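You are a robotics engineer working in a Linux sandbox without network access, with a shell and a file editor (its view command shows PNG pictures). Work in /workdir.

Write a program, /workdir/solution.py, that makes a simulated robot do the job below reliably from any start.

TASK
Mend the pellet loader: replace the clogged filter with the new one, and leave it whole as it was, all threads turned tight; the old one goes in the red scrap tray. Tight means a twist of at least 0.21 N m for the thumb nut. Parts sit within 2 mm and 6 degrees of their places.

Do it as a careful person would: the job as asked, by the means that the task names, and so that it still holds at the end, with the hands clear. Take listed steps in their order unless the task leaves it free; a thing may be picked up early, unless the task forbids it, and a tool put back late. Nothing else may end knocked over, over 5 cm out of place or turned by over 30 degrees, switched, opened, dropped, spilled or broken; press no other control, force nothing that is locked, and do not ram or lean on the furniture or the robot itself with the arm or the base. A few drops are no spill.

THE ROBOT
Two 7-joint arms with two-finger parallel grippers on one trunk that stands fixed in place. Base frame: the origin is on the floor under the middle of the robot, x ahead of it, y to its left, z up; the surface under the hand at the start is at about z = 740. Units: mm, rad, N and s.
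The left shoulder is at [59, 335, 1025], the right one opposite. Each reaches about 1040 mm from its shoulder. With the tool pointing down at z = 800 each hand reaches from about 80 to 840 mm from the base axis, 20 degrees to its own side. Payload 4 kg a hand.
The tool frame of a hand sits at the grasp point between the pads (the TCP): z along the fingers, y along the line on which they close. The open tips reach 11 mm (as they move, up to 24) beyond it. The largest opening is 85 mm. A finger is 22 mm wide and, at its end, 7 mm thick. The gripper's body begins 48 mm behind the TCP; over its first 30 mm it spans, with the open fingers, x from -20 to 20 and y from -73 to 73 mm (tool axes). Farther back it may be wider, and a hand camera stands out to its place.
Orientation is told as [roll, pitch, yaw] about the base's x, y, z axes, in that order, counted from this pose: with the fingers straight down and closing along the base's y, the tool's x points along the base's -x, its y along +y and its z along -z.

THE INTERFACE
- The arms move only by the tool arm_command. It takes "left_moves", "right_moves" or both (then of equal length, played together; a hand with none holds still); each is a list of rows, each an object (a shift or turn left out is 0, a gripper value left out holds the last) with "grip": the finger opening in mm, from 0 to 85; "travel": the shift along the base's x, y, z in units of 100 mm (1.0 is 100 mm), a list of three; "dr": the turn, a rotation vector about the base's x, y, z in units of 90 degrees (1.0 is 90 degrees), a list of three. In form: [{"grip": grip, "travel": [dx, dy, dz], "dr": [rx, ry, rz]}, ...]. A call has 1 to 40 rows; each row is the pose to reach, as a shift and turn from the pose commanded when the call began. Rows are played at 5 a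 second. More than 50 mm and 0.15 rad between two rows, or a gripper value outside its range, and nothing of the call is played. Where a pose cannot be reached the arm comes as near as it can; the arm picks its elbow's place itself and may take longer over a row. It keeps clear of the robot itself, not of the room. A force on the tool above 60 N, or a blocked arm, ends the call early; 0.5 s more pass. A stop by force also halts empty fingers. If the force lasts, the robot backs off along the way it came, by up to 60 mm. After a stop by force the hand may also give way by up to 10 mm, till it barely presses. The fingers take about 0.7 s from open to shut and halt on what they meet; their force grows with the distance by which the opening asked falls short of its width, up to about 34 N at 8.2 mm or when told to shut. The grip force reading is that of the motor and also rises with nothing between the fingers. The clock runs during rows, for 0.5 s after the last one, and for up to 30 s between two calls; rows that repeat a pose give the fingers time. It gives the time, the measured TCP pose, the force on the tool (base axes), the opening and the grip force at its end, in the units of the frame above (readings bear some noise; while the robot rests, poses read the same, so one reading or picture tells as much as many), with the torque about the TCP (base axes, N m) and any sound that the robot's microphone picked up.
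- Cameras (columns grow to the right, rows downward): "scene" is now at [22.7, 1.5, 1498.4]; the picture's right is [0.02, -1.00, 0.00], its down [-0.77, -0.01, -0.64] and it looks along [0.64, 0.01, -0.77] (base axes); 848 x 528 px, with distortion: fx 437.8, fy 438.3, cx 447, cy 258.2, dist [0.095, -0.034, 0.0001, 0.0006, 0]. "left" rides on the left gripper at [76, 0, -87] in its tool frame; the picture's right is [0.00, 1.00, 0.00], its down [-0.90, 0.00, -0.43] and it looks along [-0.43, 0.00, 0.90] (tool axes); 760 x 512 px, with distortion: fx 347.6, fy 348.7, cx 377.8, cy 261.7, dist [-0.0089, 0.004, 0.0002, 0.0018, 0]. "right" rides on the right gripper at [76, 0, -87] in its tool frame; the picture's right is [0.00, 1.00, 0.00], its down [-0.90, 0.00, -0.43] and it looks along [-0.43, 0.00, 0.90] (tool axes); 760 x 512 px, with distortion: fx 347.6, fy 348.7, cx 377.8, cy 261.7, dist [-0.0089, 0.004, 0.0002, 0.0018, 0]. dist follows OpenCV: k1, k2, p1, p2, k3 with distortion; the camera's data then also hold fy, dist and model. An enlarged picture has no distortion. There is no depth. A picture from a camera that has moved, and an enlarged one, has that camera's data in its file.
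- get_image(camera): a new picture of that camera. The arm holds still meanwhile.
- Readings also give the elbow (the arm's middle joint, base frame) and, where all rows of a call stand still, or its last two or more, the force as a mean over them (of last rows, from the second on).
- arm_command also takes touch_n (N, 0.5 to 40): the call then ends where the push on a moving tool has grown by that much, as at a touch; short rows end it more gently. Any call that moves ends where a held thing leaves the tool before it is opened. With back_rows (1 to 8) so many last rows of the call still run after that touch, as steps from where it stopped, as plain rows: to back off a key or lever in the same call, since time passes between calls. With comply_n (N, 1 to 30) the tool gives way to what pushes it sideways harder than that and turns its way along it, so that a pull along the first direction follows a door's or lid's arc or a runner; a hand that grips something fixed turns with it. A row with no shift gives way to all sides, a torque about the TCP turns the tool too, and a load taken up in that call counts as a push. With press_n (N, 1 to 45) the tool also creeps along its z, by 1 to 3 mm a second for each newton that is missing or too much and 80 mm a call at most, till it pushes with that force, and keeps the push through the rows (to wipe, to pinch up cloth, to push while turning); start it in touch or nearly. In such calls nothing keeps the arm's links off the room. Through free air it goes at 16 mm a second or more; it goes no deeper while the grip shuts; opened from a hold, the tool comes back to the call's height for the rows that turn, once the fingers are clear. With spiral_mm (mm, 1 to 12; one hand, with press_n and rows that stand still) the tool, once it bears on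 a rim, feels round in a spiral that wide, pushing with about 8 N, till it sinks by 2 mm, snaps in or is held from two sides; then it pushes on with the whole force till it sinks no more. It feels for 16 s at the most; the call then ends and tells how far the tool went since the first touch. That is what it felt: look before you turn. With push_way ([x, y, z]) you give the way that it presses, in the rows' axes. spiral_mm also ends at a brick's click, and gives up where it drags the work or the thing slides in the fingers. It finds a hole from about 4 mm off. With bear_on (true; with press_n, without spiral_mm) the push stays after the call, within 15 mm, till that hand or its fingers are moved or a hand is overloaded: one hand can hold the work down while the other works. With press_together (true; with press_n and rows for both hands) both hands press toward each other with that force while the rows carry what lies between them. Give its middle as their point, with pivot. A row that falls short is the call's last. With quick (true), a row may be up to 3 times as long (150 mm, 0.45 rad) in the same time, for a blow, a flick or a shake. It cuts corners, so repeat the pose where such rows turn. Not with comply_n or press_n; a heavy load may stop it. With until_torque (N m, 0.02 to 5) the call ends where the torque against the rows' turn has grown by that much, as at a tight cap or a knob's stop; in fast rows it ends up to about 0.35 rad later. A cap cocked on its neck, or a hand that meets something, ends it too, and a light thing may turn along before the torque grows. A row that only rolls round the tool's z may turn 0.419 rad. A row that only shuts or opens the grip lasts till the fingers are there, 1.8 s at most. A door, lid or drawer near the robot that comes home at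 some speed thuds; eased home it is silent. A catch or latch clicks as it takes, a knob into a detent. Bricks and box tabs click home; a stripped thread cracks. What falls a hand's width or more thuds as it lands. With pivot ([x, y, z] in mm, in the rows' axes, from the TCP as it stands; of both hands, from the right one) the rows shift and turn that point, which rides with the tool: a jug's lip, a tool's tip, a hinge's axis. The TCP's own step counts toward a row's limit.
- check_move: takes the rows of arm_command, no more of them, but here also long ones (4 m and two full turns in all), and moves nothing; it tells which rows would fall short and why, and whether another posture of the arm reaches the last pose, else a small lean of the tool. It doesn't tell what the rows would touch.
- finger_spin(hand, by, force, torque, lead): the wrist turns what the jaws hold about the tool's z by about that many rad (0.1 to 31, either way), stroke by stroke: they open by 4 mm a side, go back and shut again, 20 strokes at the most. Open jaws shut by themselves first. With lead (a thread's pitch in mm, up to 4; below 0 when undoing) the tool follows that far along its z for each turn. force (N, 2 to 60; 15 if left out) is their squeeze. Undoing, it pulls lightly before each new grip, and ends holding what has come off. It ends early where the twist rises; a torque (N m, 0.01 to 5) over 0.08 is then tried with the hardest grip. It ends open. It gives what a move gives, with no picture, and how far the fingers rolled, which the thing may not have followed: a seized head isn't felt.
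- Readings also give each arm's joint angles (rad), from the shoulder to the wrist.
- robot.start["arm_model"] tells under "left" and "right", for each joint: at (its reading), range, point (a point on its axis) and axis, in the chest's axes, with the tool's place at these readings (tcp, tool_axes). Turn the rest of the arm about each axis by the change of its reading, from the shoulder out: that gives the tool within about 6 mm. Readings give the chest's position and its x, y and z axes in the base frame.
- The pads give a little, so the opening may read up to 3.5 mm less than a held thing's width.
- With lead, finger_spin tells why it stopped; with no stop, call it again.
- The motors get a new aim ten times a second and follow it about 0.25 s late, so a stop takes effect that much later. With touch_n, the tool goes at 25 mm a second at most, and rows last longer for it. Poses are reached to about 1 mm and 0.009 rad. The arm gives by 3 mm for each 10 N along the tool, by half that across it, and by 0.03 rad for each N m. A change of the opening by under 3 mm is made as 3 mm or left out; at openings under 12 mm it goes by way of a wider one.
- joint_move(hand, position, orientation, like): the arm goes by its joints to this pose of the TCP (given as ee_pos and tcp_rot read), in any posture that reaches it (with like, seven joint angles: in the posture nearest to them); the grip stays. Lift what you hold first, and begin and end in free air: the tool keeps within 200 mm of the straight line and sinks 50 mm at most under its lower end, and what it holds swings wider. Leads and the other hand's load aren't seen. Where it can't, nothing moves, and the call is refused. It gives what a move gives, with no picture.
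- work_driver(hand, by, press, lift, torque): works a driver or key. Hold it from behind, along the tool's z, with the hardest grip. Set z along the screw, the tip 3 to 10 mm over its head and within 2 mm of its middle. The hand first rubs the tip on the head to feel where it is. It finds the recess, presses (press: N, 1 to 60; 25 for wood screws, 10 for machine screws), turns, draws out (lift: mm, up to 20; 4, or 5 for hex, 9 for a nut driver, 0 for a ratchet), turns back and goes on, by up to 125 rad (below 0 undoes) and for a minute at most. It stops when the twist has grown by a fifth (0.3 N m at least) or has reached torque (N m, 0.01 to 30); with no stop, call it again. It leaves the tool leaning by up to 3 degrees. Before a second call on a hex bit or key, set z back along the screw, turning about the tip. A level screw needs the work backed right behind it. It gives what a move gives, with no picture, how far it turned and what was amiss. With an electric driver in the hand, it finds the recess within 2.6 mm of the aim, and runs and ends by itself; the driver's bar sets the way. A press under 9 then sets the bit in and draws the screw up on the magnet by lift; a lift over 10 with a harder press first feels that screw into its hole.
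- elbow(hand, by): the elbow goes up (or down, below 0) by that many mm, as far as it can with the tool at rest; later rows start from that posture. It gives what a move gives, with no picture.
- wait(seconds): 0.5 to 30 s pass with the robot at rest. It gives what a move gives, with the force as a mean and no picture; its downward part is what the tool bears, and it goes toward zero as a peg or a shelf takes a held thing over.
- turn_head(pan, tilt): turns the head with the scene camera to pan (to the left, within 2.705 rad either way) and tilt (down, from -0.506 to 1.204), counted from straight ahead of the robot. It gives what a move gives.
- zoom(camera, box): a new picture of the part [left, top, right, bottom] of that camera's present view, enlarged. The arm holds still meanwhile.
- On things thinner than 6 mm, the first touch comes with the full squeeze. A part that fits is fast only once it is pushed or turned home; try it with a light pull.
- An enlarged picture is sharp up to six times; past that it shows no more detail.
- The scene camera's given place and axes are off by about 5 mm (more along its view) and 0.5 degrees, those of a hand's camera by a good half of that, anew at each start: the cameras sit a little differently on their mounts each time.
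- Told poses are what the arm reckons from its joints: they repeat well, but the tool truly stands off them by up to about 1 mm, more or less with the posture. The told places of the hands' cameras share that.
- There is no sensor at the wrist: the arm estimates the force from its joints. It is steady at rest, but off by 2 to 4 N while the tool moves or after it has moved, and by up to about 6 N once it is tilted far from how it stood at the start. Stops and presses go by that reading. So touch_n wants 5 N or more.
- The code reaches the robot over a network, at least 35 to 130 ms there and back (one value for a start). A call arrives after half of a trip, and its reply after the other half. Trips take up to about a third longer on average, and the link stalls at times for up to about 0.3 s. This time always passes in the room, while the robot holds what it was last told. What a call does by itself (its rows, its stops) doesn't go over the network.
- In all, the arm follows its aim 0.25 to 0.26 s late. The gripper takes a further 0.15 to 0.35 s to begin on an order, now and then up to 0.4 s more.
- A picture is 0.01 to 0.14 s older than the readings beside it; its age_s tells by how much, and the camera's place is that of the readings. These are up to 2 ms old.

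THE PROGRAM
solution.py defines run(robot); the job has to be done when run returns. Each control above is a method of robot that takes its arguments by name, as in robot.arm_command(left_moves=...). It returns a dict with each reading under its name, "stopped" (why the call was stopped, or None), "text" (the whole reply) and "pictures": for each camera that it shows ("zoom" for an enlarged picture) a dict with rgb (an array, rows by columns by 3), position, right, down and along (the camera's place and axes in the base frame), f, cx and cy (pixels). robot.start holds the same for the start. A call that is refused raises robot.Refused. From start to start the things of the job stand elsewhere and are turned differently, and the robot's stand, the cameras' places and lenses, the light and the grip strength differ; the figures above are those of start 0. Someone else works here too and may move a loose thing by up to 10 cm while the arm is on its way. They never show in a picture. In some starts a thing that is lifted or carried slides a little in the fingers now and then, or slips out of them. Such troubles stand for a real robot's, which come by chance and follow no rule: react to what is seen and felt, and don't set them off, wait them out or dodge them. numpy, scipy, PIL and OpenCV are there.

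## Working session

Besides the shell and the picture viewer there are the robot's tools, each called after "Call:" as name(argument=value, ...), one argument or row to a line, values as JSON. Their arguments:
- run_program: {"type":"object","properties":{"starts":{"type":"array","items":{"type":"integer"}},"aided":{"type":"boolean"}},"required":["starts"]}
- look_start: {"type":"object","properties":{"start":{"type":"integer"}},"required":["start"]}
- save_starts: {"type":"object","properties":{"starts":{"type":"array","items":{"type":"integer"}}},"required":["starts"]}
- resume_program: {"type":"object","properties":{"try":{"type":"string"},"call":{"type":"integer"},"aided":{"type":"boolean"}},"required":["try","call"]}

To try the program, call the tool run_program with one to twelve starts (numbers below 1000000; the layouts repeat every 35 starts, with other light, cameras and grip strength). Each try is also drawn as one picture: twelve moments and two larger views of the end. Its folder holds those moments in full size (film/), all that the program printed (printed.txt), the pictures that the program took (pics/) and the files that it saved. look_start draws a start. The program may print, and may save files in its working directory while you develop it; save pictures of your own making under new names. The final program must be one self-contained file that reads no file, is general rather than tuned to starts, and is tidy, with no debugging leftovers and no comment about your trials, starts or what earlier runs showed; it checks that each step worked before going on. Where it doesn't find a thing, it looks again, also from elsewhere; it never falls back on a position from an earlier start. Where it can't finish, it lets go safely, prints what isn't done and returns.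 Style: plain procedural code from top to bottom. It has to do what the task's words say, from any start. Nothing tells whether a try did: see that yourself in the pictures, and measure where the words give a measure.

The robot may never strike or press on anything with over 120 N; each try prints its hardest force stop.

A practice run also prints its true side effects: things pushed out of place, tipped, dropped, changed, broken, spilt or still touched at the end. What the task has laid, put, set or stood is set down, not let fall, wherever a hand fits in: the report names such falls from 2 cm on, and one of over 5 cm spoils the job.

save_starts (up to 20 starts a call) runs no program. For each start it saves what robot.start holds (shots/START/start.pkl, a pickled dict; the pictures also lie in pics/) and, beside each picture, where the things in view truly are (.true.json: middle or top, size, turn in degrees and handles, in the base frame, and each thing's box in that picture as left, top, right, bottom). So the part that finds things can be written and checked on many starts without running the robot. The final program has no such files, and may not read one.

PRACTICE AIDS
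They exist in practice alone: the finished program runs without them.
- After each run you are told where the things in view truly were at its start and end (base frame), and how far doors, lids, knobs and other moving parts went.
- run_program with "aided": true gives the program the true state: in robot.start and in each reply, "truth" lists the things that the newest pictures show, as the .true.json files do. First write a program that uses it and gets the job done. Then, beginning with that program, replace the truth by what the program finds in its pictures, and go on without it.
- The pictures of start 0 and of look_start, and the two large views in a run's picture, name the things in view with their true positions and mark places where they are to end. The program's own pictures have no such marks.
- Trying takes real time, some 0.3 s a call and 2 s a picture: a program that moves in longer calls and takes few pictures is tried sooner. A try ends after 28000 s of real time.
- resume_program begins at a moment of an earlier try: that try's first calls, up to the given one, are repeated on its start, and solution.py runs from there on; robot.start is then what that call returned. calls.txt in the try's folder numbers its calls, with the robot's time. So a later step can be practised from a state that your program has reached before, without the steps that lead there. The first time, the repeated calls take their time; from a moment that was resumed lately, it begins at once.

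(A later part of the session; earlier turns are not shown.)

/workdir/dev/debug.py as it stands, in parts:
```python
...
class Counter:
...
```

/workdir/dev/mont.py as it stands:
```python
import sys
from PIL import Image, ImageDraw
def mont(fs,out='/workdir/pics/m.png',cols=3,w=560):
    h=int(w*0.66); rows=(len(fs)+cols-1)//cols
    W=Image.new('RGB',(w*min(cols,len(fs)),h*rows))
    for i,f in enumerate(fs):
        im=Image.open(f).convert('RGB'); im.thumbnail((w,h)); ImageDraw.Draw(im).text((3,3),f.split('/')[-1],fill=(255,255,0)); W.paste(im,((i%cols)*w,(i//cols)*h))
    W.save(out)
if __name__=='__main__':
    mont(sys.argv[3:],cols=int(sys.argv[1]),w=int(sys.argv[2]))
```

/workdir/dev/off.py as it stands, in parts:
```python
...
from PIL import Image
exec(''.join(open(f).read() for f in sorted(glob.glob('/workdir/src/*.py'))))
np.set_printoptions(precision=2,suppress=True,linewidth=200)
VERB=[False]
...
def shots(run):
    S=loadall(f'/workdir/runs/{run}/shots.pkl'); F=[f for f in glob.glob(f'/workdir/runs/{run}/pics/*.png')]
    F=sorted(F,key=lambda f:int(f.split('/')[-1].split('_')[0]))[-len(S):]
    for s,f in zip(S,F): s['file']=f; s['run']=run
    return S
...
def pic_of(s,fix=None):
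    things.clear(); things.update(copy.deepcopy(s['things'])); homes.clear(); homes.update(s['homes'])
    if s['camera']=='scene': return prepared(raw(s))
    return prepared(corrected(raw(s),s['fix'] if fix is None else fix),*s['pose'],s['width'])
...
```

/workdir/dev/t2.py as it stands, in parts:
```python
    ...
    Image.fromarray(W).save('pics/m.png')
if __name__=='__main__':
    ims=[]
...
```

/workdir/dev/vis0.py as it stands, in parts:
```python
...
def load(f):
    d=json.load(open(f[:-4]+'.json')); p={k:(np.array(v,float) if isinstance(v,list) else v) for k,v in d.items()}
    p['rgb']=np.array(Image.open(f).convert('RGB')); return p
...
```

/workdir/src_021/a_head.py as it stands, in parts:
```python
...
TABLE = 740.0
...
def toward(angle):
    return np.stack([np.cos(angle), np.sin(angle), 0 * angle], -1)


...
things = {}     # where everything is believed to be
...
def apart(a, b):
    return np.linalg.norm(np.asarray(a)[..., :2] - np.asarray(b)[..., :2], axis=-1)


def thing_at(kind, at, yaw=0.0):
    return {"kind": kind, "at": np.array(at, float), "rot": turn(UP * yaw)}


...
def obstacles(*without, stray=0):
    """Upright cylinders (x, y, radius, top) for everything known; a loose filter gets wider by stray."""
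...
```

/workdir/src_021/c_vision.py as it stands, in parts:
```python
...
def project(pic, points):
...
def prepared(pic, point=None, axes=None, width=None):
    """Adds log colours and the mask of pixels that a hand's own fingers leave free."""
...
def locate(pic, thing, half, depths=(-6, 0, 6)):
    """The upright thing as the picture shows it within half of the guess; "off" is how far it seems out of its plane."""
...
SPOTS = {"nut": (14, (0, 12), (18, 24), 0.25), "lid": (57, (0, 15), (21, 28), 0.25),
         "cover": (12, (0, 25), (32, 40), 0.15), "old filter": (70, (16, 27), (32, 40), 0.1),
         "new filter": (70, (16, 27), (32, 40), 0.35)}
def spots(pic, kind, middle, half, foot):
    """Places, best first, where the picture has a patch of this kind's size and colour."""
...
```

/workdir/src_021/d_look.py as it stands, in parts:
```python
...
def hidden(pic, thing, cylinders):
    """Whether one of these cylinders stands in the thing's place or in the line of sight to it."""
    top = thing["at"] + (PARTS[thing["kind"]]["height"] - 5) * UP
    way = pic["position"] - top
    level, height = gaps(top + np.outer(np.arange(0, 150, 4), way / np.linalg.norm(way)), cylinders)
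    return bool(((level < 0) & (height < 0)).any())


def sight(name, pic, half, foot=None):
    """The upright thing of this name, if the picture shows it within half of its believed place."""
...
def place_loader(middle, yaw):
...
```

Call:
run_program(
  starts=[95,96,97,99,101,103,104,116],
)

```text
start 95: the program ran to its end; ended at 608 s after 361 calls; force stops 0; side effects: none; picture: runs/022_start95/film.png
truly, at the start (base frame, mm): new filter middle [543.0, 203.0, 776.0], turned -73.0 degrees; housing lid middle [673.0, 200.0, 851.0], turned -90.0 degrees; thumb nut middle [740.0, 200.0, 834.0], turned -90.0 degrees; thumb nut middle [620.0, 269.0, 834.0], turned -90.0 degrees; thumb nut middle [620.0, 131.0, 834.0], turned -90.0 degrees; red scrap tray top [623.0, -48.0, 744.0], turned -20.0 degrees; scrap tray middle [623.0, -48.0, 757.0], turned -20.0 degrees
truly, at the end (base frame, mm): housing lid middle [674.0, 200.0, 851.0], turned -90.0 degrees; thumb nut middle [740.0, 200.0, 834.0], turned 1.0 degrees; thumb nut middle [620.0, 269.0, 834.0], turned -37.0 degrees; thumb nut middle [620.0, 131.0, 834.0], turned 80.0 degrees; clogged filter middle [620.0, -54.0, 780.0], turned -106.0 degrees; red scrap tray top [623.0, -48.0, 744.0], turned -20.0 degrees
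The new filter is in, the loader is closed and tight, and the clogged filter is in the tray.

start 96: the program ran to its end; ended at 594 s after 366 calls; force stops 0; side effects: none; picture: runs/022_start96/film.png
truly, at the start (base frame, mm): new filter middle [458.0, -93.0, 776.0], turned 57.0 degrees; housing lid middle [673.0, 100.0, 851.0], turned -90.0 degrees; thumb nut middle [740.0, 100.0, 834.0], turned -90.0 degrees; thumb nut middle [620.0, 170.0, 834.0], turned -90.0 degrees; thumb nut middle [620.0, 31.0, 834.0], turned -90.0 degrees; red scrap tray top [700.0, -230.0, 744.0], turned -90.0 degrees
truly, at the end (base frame, mm): housing lid middle [673.0, 100.0, 851.0], turned -90.0 degrees; thumb nut middle [740.0, 100.0, 834.0], turned -96.0 degrees; thumb nut middle [620.0, 170.0, 834.0], turned 170.0 degrees; thumb nut middle [620.0, 31.0, 834.0], turned 50.0 degrees; clogged filter middle [700.0, -229.0, 780.0], turned -118.0 degrees; red scrap tray top [700.0, -230.0, 744.0], turned -90.0 degrees
The new filter is in, the loader is closed and tight, and the clogged filter is in the tray.

start 97: the program ran to its end; ended at 689 s after 416 calls; force stops 0; side effects: none; picture: runs/022_start97/film.png
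truly, at the start (base frame, mm): new filter middle [538.0, -168.0, 776.0], turned -172.0 degrees; housing lid middle [673.0, 100.0, 851.0], turned -90.0 degrees; thumb nut middle [740.0, 100.0, 834.0], turned -90.0 degrees; thumb nut middle [620.0, 169.0, 834.0], turned -90.0 degrees; thumb nut middle [620.0, 31.0, 834.0], turned -90.0 degrees; red scrap tray top [700.0, -230.0, 744.0], turned -90.0 degrees
truly, at the end (base frame, mm): housing lid middle [673.0, 100.0, 851.0], turned -90.0 degrees; thumb nut middle [740.0, 100.0, 834.0], turned -90.0 degrees; thumb nut middle [620.0, 169.0, 834.0], turned -109.0 degrees; thumb nut middle [620.0, 31.0, 834.0], turned -15.0 degrees; clogged filter middle [701.0, -229.0, 780.0], turned -117.0 degrees; red scrap tray top [700.0, -230.0, 744.0], turned -90.0 degrees
install new filter: the new filter has shifted in the fingers
The new filter is in, the loader is closed and tight, and the clogged filter is in the tray.

start 99: the program ran to its end; ended at 582 s after 335 calls; force stops 0; side effects: none; picture: runs/022_start99/film.png
truly, at the start (base frame, mm): new filter middle [513.0, 27.0, 776.0], turned 106.0 degrees; housing lid middle [673.0, 0.0, 851.0], turned -90.0 degrees; thumb nut middle [740.0, 0.0, 834.0], turned -90.0 degrees; thumb nut middle [620.0, 69.0, 834.0], turned -90.0 degrees; thumb nut middle [620.0, -69.0, 834.0], turned -90.0 degrees; red scrap tray top [643.0, -193.0, 744.0], turned 140.0 degrees; scrap tray middle [643.0, -193.0, 757.0], turned 140.0 degrees
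truly, at the end (base frame, mm): housing lid middle [673.0, -1.0, 851.0], turned -90.0 degrees; thumb nut middle [740.0, 0.0, 834.0], turned -92.0 degrees; thumb nut middle [620.0, 69.0, 834.0], turned -119.0 degrees; thumb nut middle [510.0, -20.0, 749.0], turned -143.0 degrees; clogged filter middle [645.0, -193.0, 780.0], turned -106.0 degrees; red scrap tray top [643.0, -193.0, 744.0], turned 140.0 degrees; scrap tray middle [643.0, -193.0, 757.0], turned 140.0 degrees
fasten nut 3: there is no way to get the fingers round the nut 3
fasten nut 3: there is no way to get the fingers round the nut 3
fasten nut 3: there is no way to get the fingers round the nut 3
fasten nut 3: there is no way to get the fingers round the nut 3
fasten nut 3: there is no way to get the fingers round the nut 3
fasten nut 3: there is no way to get the fingers round the nut 3
Not done (giving up): fasten nut 3

start 101: the program ran to its end; ended at 617 s after 364 calls; force stops 0; side effects: none; picture: runs/022_start101/film.png
truly, at the start (base frame, mm): new filter middle [556.0, -79.0, 776.0], turned 56.0 degrees; housing lid middle [723.0, 150.0, 851.0], turned -90.0 degrees; thumb nut middle [790.0, 150.0, 834.0], turned -90.0 degrees; thumb nut middle [670.0, 220.0, 834.0], turned -90.0 degrees; thumb nut middle [670.0, 81.0, 834.0], turned -90.0 degrees; red scrap tray top [750.0, -180.0, 744.0], turned -90.0 degrees
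truly, at the end (base frame, mm): housing lid middle [723.0, 150.0, 851.0], turned -90.0 degrees; thumb nut middle [790.0, 150.0, 834.0], turned -97.0 degrees; thumb nut middle [670.0, 220.0, 834.0], turned -99.0 degrees; thumb nut middle [670.0, 81.0, 834.0], turned 17.0 degrees; clogged filter middle [751.0, -179.0, 780.0], turned -131.0 degrees; red scrap tray top [750.0, -180.0, 744.0], turned -90.0 degrees
The new filter is in, the loader is closed and tight, and the clogged filter is in the tray.

start 103: the program ran to its end; ended at 696 s after 439 calls; force stops 0; side effects: none; picture: runs/022_start103/film.png
truly, at the start (base frame, mm): new filter middle [549.0, 128.0, 776.0], turned -52.0 degrees; housing lid middle [673.0, 0.0, 851.0], turned -90.0 degrees; thumb nut middle [740.0, 0.0, 834.0], turned -90.0 degrees; thumb nut middle [620.0, 70.0, 834.0], turned -90.0 degrees; thumb nut middle [620.0, -69.0, 834.0], turned -90.0 degrees; red scrap tray top [700.0, -330.0, 744.0], turned -90.0 degrees; scrap tray middle [700.0, -330.0, 757.0], turned -90.0 degrees
truly, at the end (base frame, mm): housing lid middle [673.0, 0.0, 851.0], turned -90.0 degrees; thumb nut middle [740.0, 0.0, 834.0], turned -60.0 degrees; thumb nut middle [620.0, 70.0, 834.0], turned -84.0 degrees; thumb nut middle [620.0, -69.0, 834.0], turned -73.0 degrees; clogged filter middle [701.0, -330.0, 780.0], turned -119.0 degrees; red scrap tray top [700.0, -330.0, 744.0], turned -90.0 degrees; scrap tray middle [700.0, -330.0, 757.0], turned -90.0 degrees
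The new filter is in, the loader is closed and tight, and the clogged filter is in the tray.

start 104: the program ran to its end; ended at 602 s after 367 calls; force stops 0; side effects: none; picture: runs/022_start104/film.png
truly, at the start (base frame, mm): new filter middle [571.0, 129.0, 776.0], turned 105.0 degrees; housing lid middle [723.0, 150.0, 851.0], turned -90.0 degrees; thumb nut middle [790.0, 150.0, 834.0], turned -90.0 degrees; thumb nut middle [670.0, 220.0, 834.0], turned -90.0 degrees; thumb nut middle [670.0, 81.0, 834.0], turned -90.0 degrees; red scrap tray top [657.0, -73.0, 744.0], turned 35.0 degrees
truly, at the end (base frame, mm): housing lid middle [723.0, 150.0, 851.0], turned -90.0 degrees; thumb nut middle [790.0, 150.0, 834.0], turned -53.0 degrees; thumb nut middle [670.0, 220.0, 834.0], turned 112.0 degrees; thumb nut middle [670.0, 81.0, 834.0], turned -130.0 degrees; clogged filter middle [658.0, -72.0, 780.0], turned -120.0 degrees; red scrap tray top [657.0, -73.0, 744.0], turned 35.0 degrees
The new filter is in, the loader is closed and tight, and the clogged filter is in the tray.

start 116: the program ran to its end; ended at 625 s after 393 calls; force stops 0; side effects: none; picture: runs/022_start116/film.png
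truly, at the start (base frame, mm): new filter middle [747.0, -46.0, 776.0], turned 175.0 degrees; housing lid middle [673.0, 100.0, 851.0], turned -90.0 degrees; thumb nut middle [740.0, 100.0, 834.0], turned -90.0 degrees; thumb nut middle [620.0, 169.0, 834.0], turned -90.0 degrees; thumb nut middle [620.0, 31.0, 834.0], turned -90.0 degrees; red scrap tray top [618.0, -165.0, 744.0], turned 100.0 degrees; scrap tray middle [618.0, -165.0, 757.0], turned 100.0 degrees
truly, at the end (base frame, mm): housing lid middle [673.0, 99.0, 851.0], turned -90.0 degrees; thumb nut middle [740.0, 100.0, 834.0], turned -84.0 degrees; thumb nut middle [620.0, 169.0, 834.0], turned -161.0 degrees; thumb nut middle [620.0, 31.0, 834.0], turned 41.0 degrees; clogged filter middle [618.0, -165.0, 780.0], turned -109.0 degrees; red scrap tray top [618.0, -165.0, 744.0], turned 99.0 degrees; scrap tray middle [618.0, -165.0, 757.0], turned 99.0 degrees
The new filter is in, the loader is closed and tight, and the clogged filter is in the tray.
```

View /workdir/runs/022_start99/film.png

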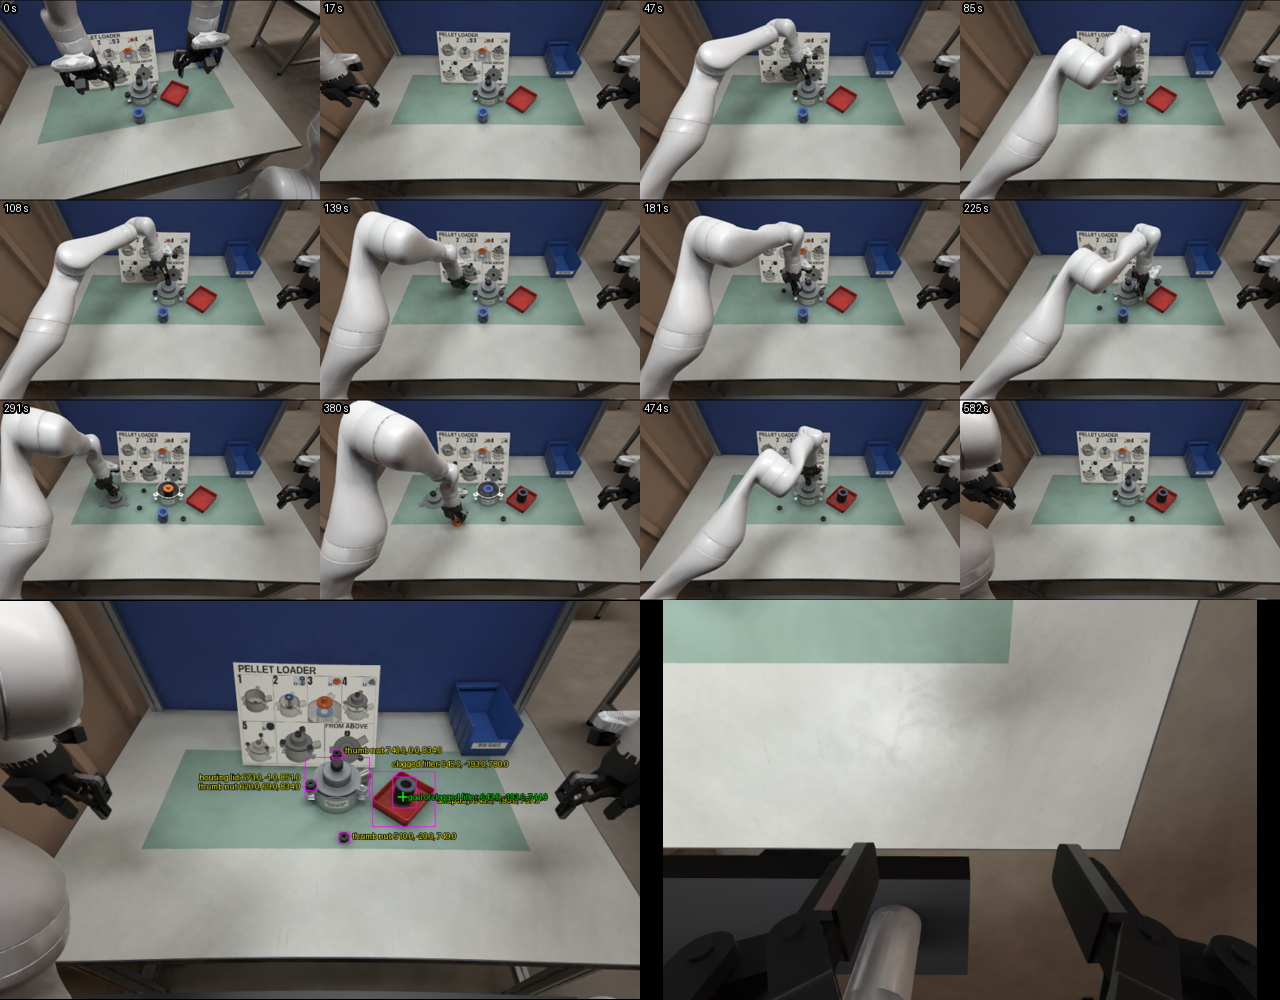

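```bash
cd /workdir; ls runs/022_start99/pics | tail -12; tail -25 runs/022_start99/calls.txt | cut -c1-160
```

```text
308_left.json
308_left.png
329_left.json
329_left.png
332_left.json
332_left.png
336_left.json
336_left.png
355_left.json
355_left.png
370_left.json
370_left.png
311 545.9 s arm_command
312 546.9 s arm_command
313 547.0 s get_image
314 548.5 s arm_command
315 549.3 s arm_command
316 551.3 s arm_command
317 552.3 s arm_command
318 553.6 s arm_command
319 554.4 s arm_command
320 555.2 s arm_command
321 556.1 s arm_command
322 556.9 s arm_command
323 557.8 s arm_command
324 559.0 s arm_command
325 560.1 s arm_command
326 563.0 s arm_command
327 563.1 s get_image
328 568.5 s arm_command
329 569.5 s arm_command
330 571.0 s arm_command
331 572.1 s arm_command
332 573.6 s arm_command
333 574.8 s arm_command
334 577.7 s arm_command
335 581.7 s arm_command
```

```bash
cd /workdir && cat runs/022_start99/pics/370_left.json | head -c 700; python3 dev/mont.py 2 640 runs/022_start99/pics/355_left.png runs/022_start99/pics/370_left.png
```

```text
{"position": [566.8, -131.4, 900.9], "right": [-0.673, -0.7396, -0.0041], "down": [-0.6696, 0.6068, 0.4283], "along": [-0.3144, 0.291, -0.9036], "f": 347.6, "cx": 377.8, "cy": 261.7, "fy": 348.7, "dist": [-0.0089, 0.004, 0.0002, 0.0018, 0], "model": "radial", "age_s": 0.037}
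```

View /workdir/pics/m.png

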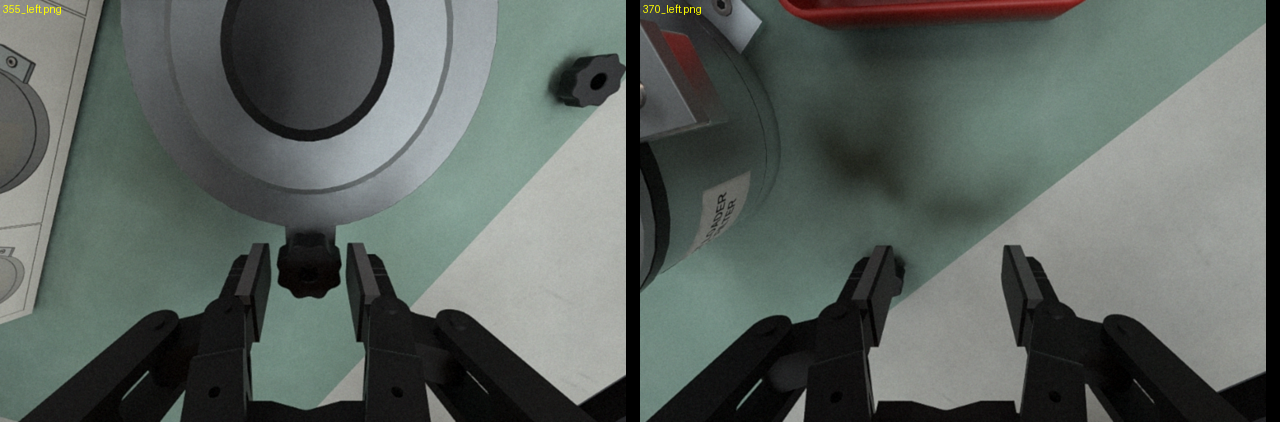

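```bash
cd /workdir && cat > dev/t10.py <<'E'
exec(open('/workdir/dev/off.py').read()); import json
VERB[0]=True
def jpic(f):
    j=json.load(open(f[:-4]+'.json')); p={k:np.array(v) if isinstance(v,list) else v for k,v in j.items()}; p['rgb']=np.array(Image.open(f).convert('RGB')); return p
p=jpic('runs/022_start99/pics/370_left.png')
# tool axes from camera
z=0.9*p['along']-0.43*p['down']; z/=np.linalg.norm(z); y=p['right']; x=np.cross(y,z); ax=np.stack([x,y,z],1); pt=p['position']-ax@[76,0,-87]+16.7*z
print(pt)
pic=prepared(p,pt,ax,49.5)
place_loader([660,0],0); things['nut 3']=thing_at('nut',[pt[0],pt[1],740]); things['tray']=thing_at('tray',[643,-193,740],2.44); things['old filter']=thing_at('old filter',[643,-193,744])
print(sight('nut 3',pic,30)); s=sight('nut 3',pic,150,TABLE); print(s)
E
python3 dev/t10.py
```

```text
[511.11 -80.15 796.97]
  sight nut 3 [507.35 -88.1  740.  ] -7.42072639515402 0.2689655172413793
None
  sight nut 3 [507.35 -88.1  740.  ] -7.42072639515402 0.2689655172413793
  sight nut 3 [505.14 -29.36 740.  ] -4.6825516178937505 0.32432432432432434
  sight nut 3 [568.55 -76.28 740.  ] 5.18598329724432 0.45454545454545453
{'kind': 'nut', 'at': array([568.55, -76.28, 740.  ]), 'rot': array([[ 0.99, -0.16,  0.  ],
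       [ 0.16,  0.99,  0.  ],
       [ 0.  ,  0.  ,  1.  ]]), 'score': np.float64(4.76111946957044), 'match': np.float64(0.45454545454545453), 'off': array([-0.06, -2.  ,  5.19])}
```

```bash
cd /workdir; nproc; python3 - <<'E'
exec(open('/workdir/dev/off.py').read())
S=shots('019_start36'); print(len(S)); 
for t in S[30]['truth']: print(t)
import pickle
st=pickle.load(open('shots/0/start.pkl','rb')); m=st['arm_model']['left']
print(m.keys() if isinstance(m,dict) else m)
for j in (m['joints'] if 'joints' in m else []): print(j)
E
cat dev/t6.py dev/t9.py
```

```text
2
70
{'name': 'new filter', 'centre': [510.0, 71.0, 776.0], 'size': [56.0, 56.0, 72.0], 'yaw': -97.0, 'tilt': 0, 'foot_top_z': [740.0, 812.0]}
{'name': 'filter cover', 'centre': [509.0, 200.0, 755.0], 'size': [56.0, 56.0, 30.0], 'yaw': -94.0, 'tilt': 0, 'foot_top_z': [740.0, 769.0]}
{'name': 'housing lid', 'centre': [643.0, 420.0, 771.0], 'size': [174.0, 162.0, 63.0], 'yaw': -90.0, 'tilt': 0, 'foot_top_z': [740.0, 803.0]}
{'name': 'thumb nut', 'centre': [738.0, 299.0, 749.0], 'size': [30.0, 30.0, 18.0], 'yaw': -87.0, 'tilt': 0, 'foot_top_z': [740.0, 758.0]}
{'name': 'thumb nut', 'centre': [579.0, 260.0, 749.0], 'size': [30.0, 30.0, 18.0], 'yaw': -81.0, 'tilt': 0, 'foot_top_z': [740.0, 758.0]}
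{'name': 'thumb nut', 'centre': [630.0, -10.0, 749.0], 'size': [30.0, 30.0, 18.0], 'yaw': 133.0, 'tilt': 0, 'foot_top_z': [740.0, 758.0]}
{'name': 'clogged filter', 'centre': [710.0, 150.0, 790.0], 'size': [56.0, 56.0, 72.0], 'yaw': -90.0, 'tilt': 0, 'foot_top_z': [754.0, 826.0]}
{'name': 'red scrap tray', 'top': [750.0, -180.0, 744.0], 'size': [144.0, 114.0], 'yaw': -90.0}
{'name': 'loader leaflet', 'centre': [997.0, 232.0, 873.0], 'size': [420.0, 193.0, 265.0], 'yaw': -101.0, 'tilt': 0, 'foot_top_z': [739.0, 1006.0]}
{'name': 'scrap tray', 'centre': [750.0, -180.0, 757.0], 'size': [150.0, 120.0, 35.0], 'yaw': -90.0, 'tilt': 0, 'foot_top_z': [740.0, 775.0]}
dict_keys(['at', 'range', 'point', 'axis', 'slides', 'tcp', 'tool_axes'])
exec(open('/workdir/dev/off.py').read())
for r in ('0','22','28','7'):
    for s in [s for s in shots('018_start'+r) if s.get('held')]:
        p=pic_of(s); look=lambda h:p; ax=s['pose'][1]; world.update(left=dict(held=s['held']),right=dict(held=s['held'])); tool_pose=lambda h:s['pose']
        VERB[0]=True; print(r,s['n'],end=' '); check_hold(s['camera'])
exec(open('/workdir/dev/off.py').read())
TN={"nut": "thumb nut", "lid": "housing lid", "cover": "filter cover", "old filter": "clogged filter","new filter":"new filter"}
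ims=[]
for r,n,kind in ((46,92,'nut'),(46,188,'new filter'),(47,144,'lid'),(49,126,'nut'),(49,203,'cover'),(50,250,'lid'),(53,198,'new filter'),(56,136,'nut'),(59,102,'nut'),(59,160,'lid'),(50,143,'nut'),(48,102,'nut')):
    S=[s for s in shots(f'020_start{r}') if s['n']>n and s['camera']=='left']
    for s in S:
        T=[t for t in s['truth'] if t['name']==TN[kind] and t.get('tilt',0)>10]
        if T: break
    p=pic_of(s); t=T[0]; print(r,s['n'],t)
    u=project(p,t['centre']).astype(int); h={'nut':45,'lid':170}.get(kind,80); im=(255*(p['rgb']/255.)**.6).astype('u1'); x=np.clip(u[0]-h,0,760-2*h); y=np.clip(u[1]-h,0,512-2*h)
    ims.append(cv2.resize(im[y:y+2*h,x:x+2*h],(400,400),interpolation=cv2.INTER_CUBIC))
sheet(ims,4,400)
```

```bash
cd /workdir && python3 dev/t9.py | cut -c1-200; python3 - <<'E'
import pickle,numpy as np
st=pickle.load(open('/workdir/shots/0/start.pkl','rb')); m=st['arm_model']['left']
np.set_printoptions(precision=2,suppress=True)
for k in m: print(k,np.array(m[k]).tolist())
E
```

```text
46 96 {'name': 'thumb nut', 'centre': [556.0, 185.0, 749.0], 'size': [30.0, 30.0, 18.0], 'yaw': -151.0, 'tilt': 180, 'foot_top_z': [740.0, 758.0]}
46 192 {'name': 'new filter', 'centre': [647.0, -51.0, 768.0], 'size': [56.0, 56.0, 72.0], 'yaw': -97.0, 'tilt': 90, 'foot_top_z': [735.0, 801.0]}
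47 148 {'name': 'housing lid', 'centre': [695.0, 153.0, 864.0], 'size': [174.0, 162.0, 63.0], 'yaw': -96.0, 'tilt': 12, 'foot_top_z': [809.0, 919.0]}
49 131 {'name': 'thumb nut', 'centre': [544.0, 19.0, 749.0], 'size': [30.0, 30.0, 18.0], 'yaw': -93.0, 'tilt': 180, 'foot_top_z': [740.0, 758.0]}
49 208 {'name': 'filter cover', 'centre': [655.0, 194.0, 757.0], 'size': [56.0, 56.0, 30.0], 'yaw': 112.0, 'tilt': 137, 'foot_top_z': [721.0, 794.0]}
50 252 {'name': 'housing lid', 'centre': [628.0, 102.0, 868.0], 'size': [174.0, 162.0, 63.0], 'yaw': -87.0, 'tilt': 23, 'foot_top_z': [801.0, 936.0]}
53 201 {'name': 'new filter', 'centre': [500.0, 91.0, 768.0], 'size': [56.0, 56.0, 72.0], 'yaw': -85.0, 'tilt': 90, 'foot_top_z': [729.0, 807.0]}
56 140 {'name': 'thumb nut', 'centre': [706.0, 57.0, 755.0], 'size': [30.0, 30.0, 18.0], 'yaw': -79.0, 'tilt': 90, 'foot_top_z': [736.0, 774.0]}
59 107 {'name': 'thumb nut', 'centre': [543.0, 88.0, 755.0], 'size': [30.0, 30.0, 18.0], 'yaw': -54.0, 'tilt': 90, 'foot_top_z': [735.0, 775.0]}
59 163 {'name': 'housing lid', 'centre': [612.0, 93.0, 828.0], 'size': [174.0, 162.0, 63.0], 'yaw': -101.0, 'tilt': 39, 'foot_top_z': [730.0, 927.0]}
50 148 {'name': 'thumb nut', 'centre': [553.0, 162.0, 749.0], 'size': [30.0, 30.0, 18.0], 'yaw': -70.0, 'tilt': 180, 'foot_top_z': [740.0, 758.0]}
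48 106 {'name': 'thumb nut', 'centre': [575.0, 209.0, 749.0], 'size': [30.0, 30.0, 18.0], 'yaw': -8.0, 'tilt': 180, 'foot_top_z': [740.0, 758.0]}
at [-0.11135, 0.33074, -0.43965, 1.41686, 0.13998, 1.42419, 2.81626]
range [[-3.05433, 3.05433], [-2.19911, 2.19911], [-3.05433, 3.05433], [0.03491, 2.53073], [-3.05433, 3.05433], [-2.04204, 2.04204], [-3.05433, 3.05433]]
point [[60.0, 330.0, -128.4], [59.4, 335.3, 0.0], [126.6, 349.3, 199.0], [192.6, 350.8, 398.8], [385.9, 278.4, 369.4], [485.1, 244.6, 354.0], [485.1, 244.3, 186.6]]
axis [[0.0, 0.0, -1.0], [-0.1111, 0.9938, 0.0], [0.3227, 0.0361, 0.9458], [0.2995, 0.944, -0.1382], [0.9367, -0.3184, -0.1453], [0.3218, 0.9468, -0.0002], [0.0006, -0.0004, -1.0]]
slides [False, False, False, False, False, False, False]
tcp [485.2, 244.3, 44.5]
tool_axes [[-1.0, 0.0023, -0.0006], [0.0023, 1.0, -0.0004], [0.0006, -0.0004, -1.0]]
```

View /workdir/pics/m.png

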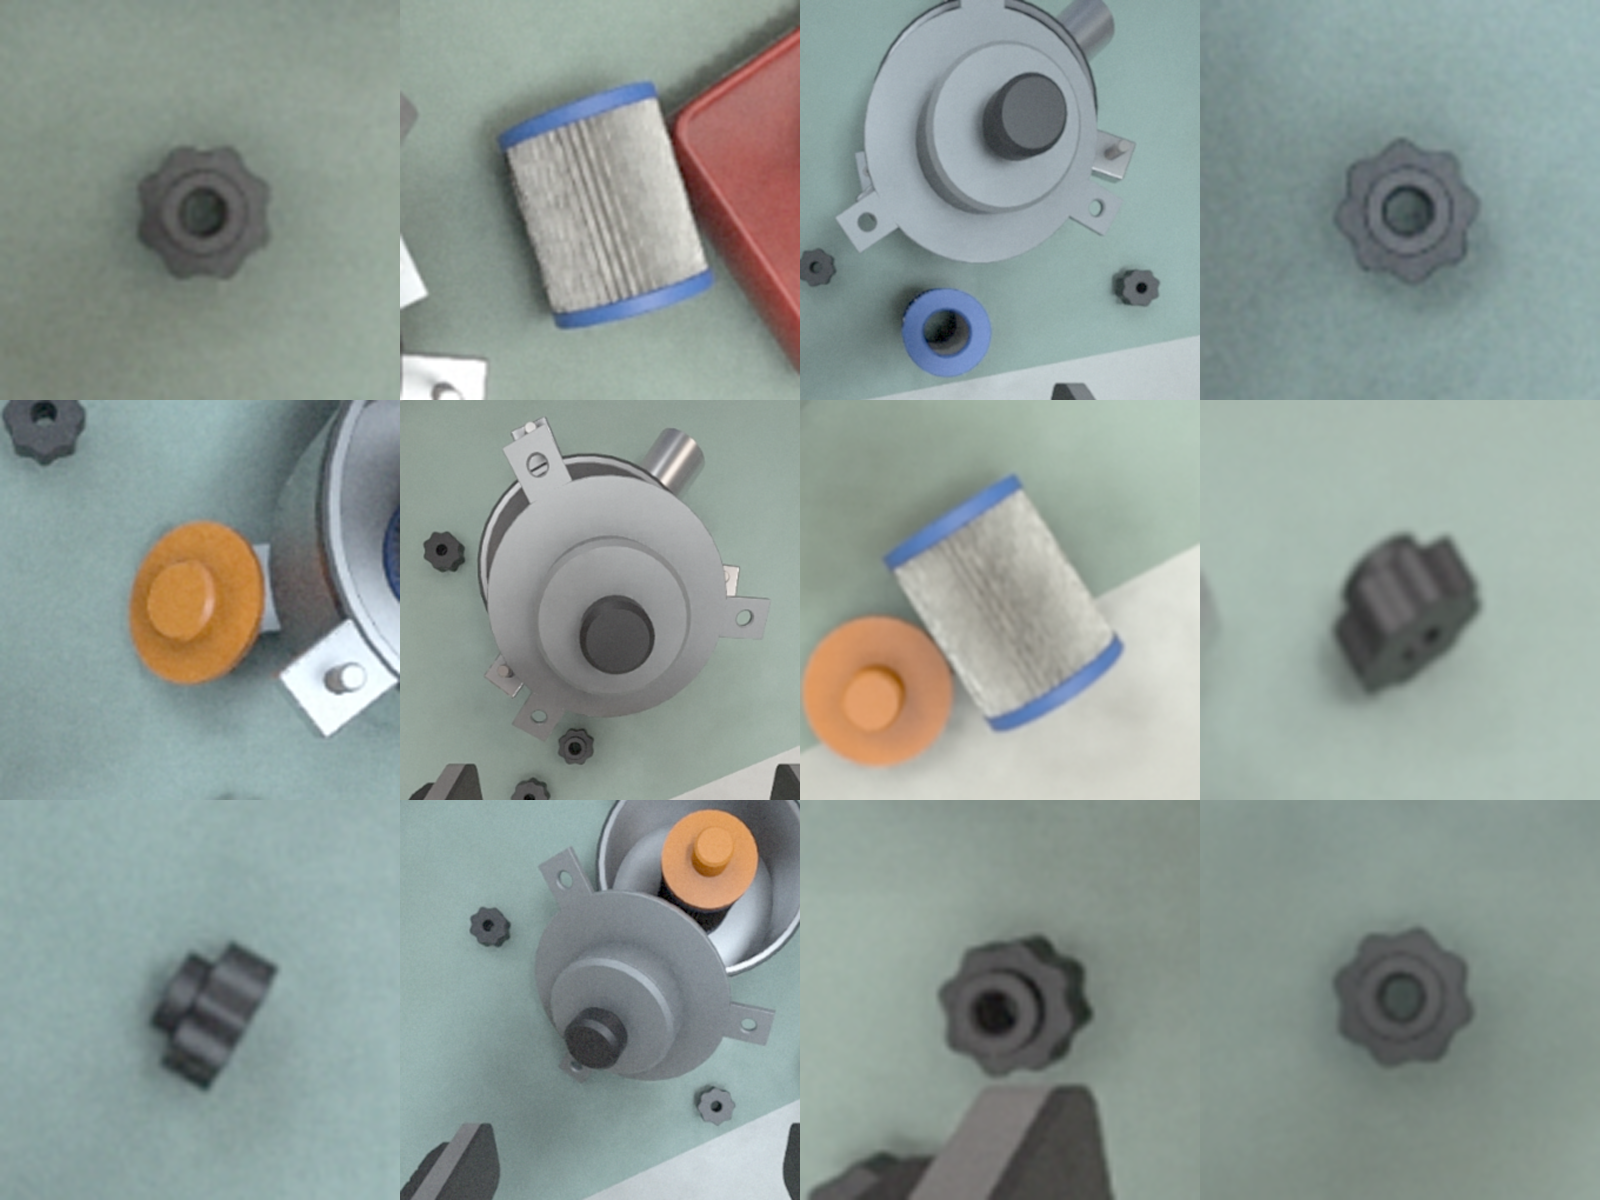

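```bash
cd /workdir && cat > dev/bench_make.py <<'E'
# collects (shot, kind, place, positive?) cases from aided runs
exec(open('/workdir/dev/off.py').read()); import random
TN={"thumb nut":"nut","housing lid":"lid","filter cover":"cover","clogged filter":"old filter","new filter":"new filter"}
rng=np.random.default_rng(1); cases=[]
for d in sorted(glob.glob('/workdir/runs/019*')+glob.glob('/workdir/runs/020*')):
    run=d.split('/')[-1]; S=shots(run); last={}
    for i,s in enumerate(S):
        if s['camera']!='left' or not s['truth'] or not s['fix'].any() or rng.random()>0.3: continue
        p=pic_of(s); T=[t for t in s['truth'] if t['name'] in TN]
        for t in T:
            k=TN[t['name']]; c=np.array(t['centre']); 
            if t['tilt']>3: continue
            if k=='lid':
                c[:2]-=13*toward(np.radians(t['yaw']+90))[:2]
            foot=np.array([c[0],c[1],t['foot_top_z'][0]]); u=project(p,c)
            if not(20<u[0]<740 and 20<u[1]<492) or p['free'][int(u[1]),int(u[0])]<.5: continue
            th=thing_at(k,foot,np.radians(t['yaw']+90)); names=[n for n in things if things[n]['kind']==k and apart(things[n]['at'],foot)<30]
            held=bool(s['held']) and apart(foot,s['pose'][0])<25
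            if not held and hidden(p,th,obstacles(*names,'tray')): continue
            cases.append(dict(run=run,i=i,kind=k,thing=th,pos=True,held=held,dist=np.linalg.norm(c-p['position'])))
        for k in SPOTS:
            mine=[np.array(t['centre']) for t in T if TN[t['name']]==k]+[t['at'] for t in things.values() if t['kind']==k]
            mid=s['pose'][0]; G=spots(p,k,mid,200,TABLE)[:5]
            if rng.random()<.4: G.append(thing_at(k,[*(mid[:2]+rng.uniform(-40,40,2)),TABLE]))
            for g in G:
                if min([apart(m,g['at']) for m in mine]+[999])>45 and not hidden(p,g,obstacles('tray')):
                    cases.append(dict(run=run,i=i,kind=k,thing=g,pos=False,held=False,dist=np.linalg.norm(g['at']-p['position'])))
pickle.dump(cases,open('/workdir/dev/bench.pkl','wb'))
import collections; print(collections.Counter((c['kind'],c['pos'],c['held']) for c in cases))
E
time python3 dev/bench_make.py
cat > dev/bench.py <<'E'
import sys,os
SRC=os.environ.get('SRC','src')
exec(open('/workdir/dev/off.py').read().replace('/workdir/src/',f'/workdir/{SRC}/'))
from multiprocessing import Pool
cases=pickle.load(open('/workdir/dev/bench.pkl','rb'))
if len(sys.argv)>1: cases=[c for c in cases if c['kind'] in sys.argv[1].split(',')]
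EXTRA={}
def job(run):
    cv2.setNumThreads(1); S=shots(run); out=[]; last=None; rng=np.random.default_rng(0)
    for c in [c for c in cases if c['run']==run]:
        if last!=c['i']: p=pic_of(S[c['i']]); last=c['i']
        g=dict(c['thing'],at=c['thing']['at']+[*rng.uniform(-4,4,2),0]); s=locate(p,g,12)
        out.append(dict(c,seen=s,match=s['match'],err=s['at']-c['thing']['at'],off=s['off'][2]))
    return out
if __name__=='__main__':
    with Pool(2) as P: R=sum(P.map(job,sorted({c['run'] for c in cases})),[])
    pickle.dump(R,open(f'/workdir/dev/bench_{SRC}.pkl','wb'))
    for k in SPOTS:
        for lab,sel in (('near',lambda c:c['pos'] and c['dist']<200),('far',lambda c:c['pos'] and c['dist']>=200),('neg',lambda c:not c['pos'])):
            A=[c for c in R if c['kind']==k and sel(c)]
            if not A: continue
            m=np.array([c['match'] for c in A]); e=np.array([np.hypot(*c['err'][:2]) for c in A])
            print('%-10s %-4s n=%3d'%(k,lab,len(A)),np.percentile(m,[50,90,99,100] if lab=='neg' else [0,2,10,50]),'' if lab=='neg' else 'err %s off %s'%(np.percentile(e,[50,90,100]),np.percentile([c['off'] for c in A],[5,50,95])))
E
time SRC=src_021 OMP_NUM_THREADS=1 python3 dev/bench.py
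```

```text
Counter({('lid', False, False): 1278, ('old filter', False, False): 808, ('nut', False, False): 586, ('nut', True, False): 515, ('cover', False, False): 252, ('lid', True, False): 141, ('new filter', False, False): 124, ('new filter', True, np.False_): 117, ('cover', True, False): 80, ('nut', True, np.True_): 32, ('old filter', True, False): 24, ('new filter', True, np.True_): 15, ('cover', True, np.True_): 13, ('lid', True, np.True_): 7})
Still running in the background as job /tmp/bash_jobs.1000/d67fb12b69fb (pid 4985).
real	1m37.256s
user	1m37.873s
sys	0m0.945s
```

```bash
cat /tmp/bash_jobs.1000/d67fb12b69fb/stdout | tail -16; cat /tmp/bash_jobs.1000/d67fb12b69fb/stderr | tail -4
```

```text
Counter({('lid', False, False): 1278, ('old filter', False, False): 808, ('nut', False, False): 586, ('nut', True, False): 515, ('cover', False, False): 252, ('lid', True, False): 141, ('new filter', False, False): 124, ('new filter', True, np.False_): 117, ('cover', True, False): 80, ('nut', True, np.True_): 32, ('old filter', True, False): 24, ('new filter', True, np.True_): 15, ('cover', True, np.True_): 13, ('lid', True, np.True_): 7})
nut        near n=238 [0.47 0.58 0.63 0.72] err [1.22 1.95 3.01] off [-1.97  0.26  1.72]
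nut        far  n=309 [0.23 0.43 0.57 0.68] err [ 1.64  2.56 12.76] off [-5.9  -1.15  3.31]
nut        neg  n=586 [0.28 0.38 0.44 0.51] 
lid        near n=119 [0.21 0.33 0.51 0.64] err [1.17 1.78 2.85] off [-0.39  0.46  0.94]
lid        far  n= 29 [0.26 0.27 0.3  0.58] err [1.85 2.7  2.94] off [-3.18  0.19  1.69]
lid        neg  n=1278 [0.14 0.22 0.29 0.45] 
cover      near n= 55 [0.01 0.57 0.66 0.78] err [ 1.19  2.27 16.44] off [-1.59  0.36  2.85]
cover      far  n= 38 [0.52 0.56 0.62 0.82] err [1.9  2.57 3.29] off [-2.14 -0.67  4.24]
cover      neg  n=252 [0.11 0.22 0.34 0.38] 
old filter near n=  1 [0.44 0.44 0.44 0.44] err [1.72 1.72 1.72] off [3.13 3.13 3.13]
old filter far  n= 23 [0.31 0.35 0.45 0.62] err [1.79 3.01 5.53] off [-3.1  -0.36  5.81]
old filter neg  n=808 [0.16 0.26 0.36 0.52] 
new filter near n= 48 [0.36 0.38 0.46 0.69] err [1.71 2.77 3.29] off [-3.84  0.39  1.58]
new filter far  n= 84 [0.01 0.02 0.47 0.66] err [ 1.77  2.86 12.06] off [-2.99  0.16  3.34]
new filter neg  n=124 [0.05 0.1  0.16 0.27] 

real	12m25.397s
user	23m5.542s
sys	0m39.353s
```

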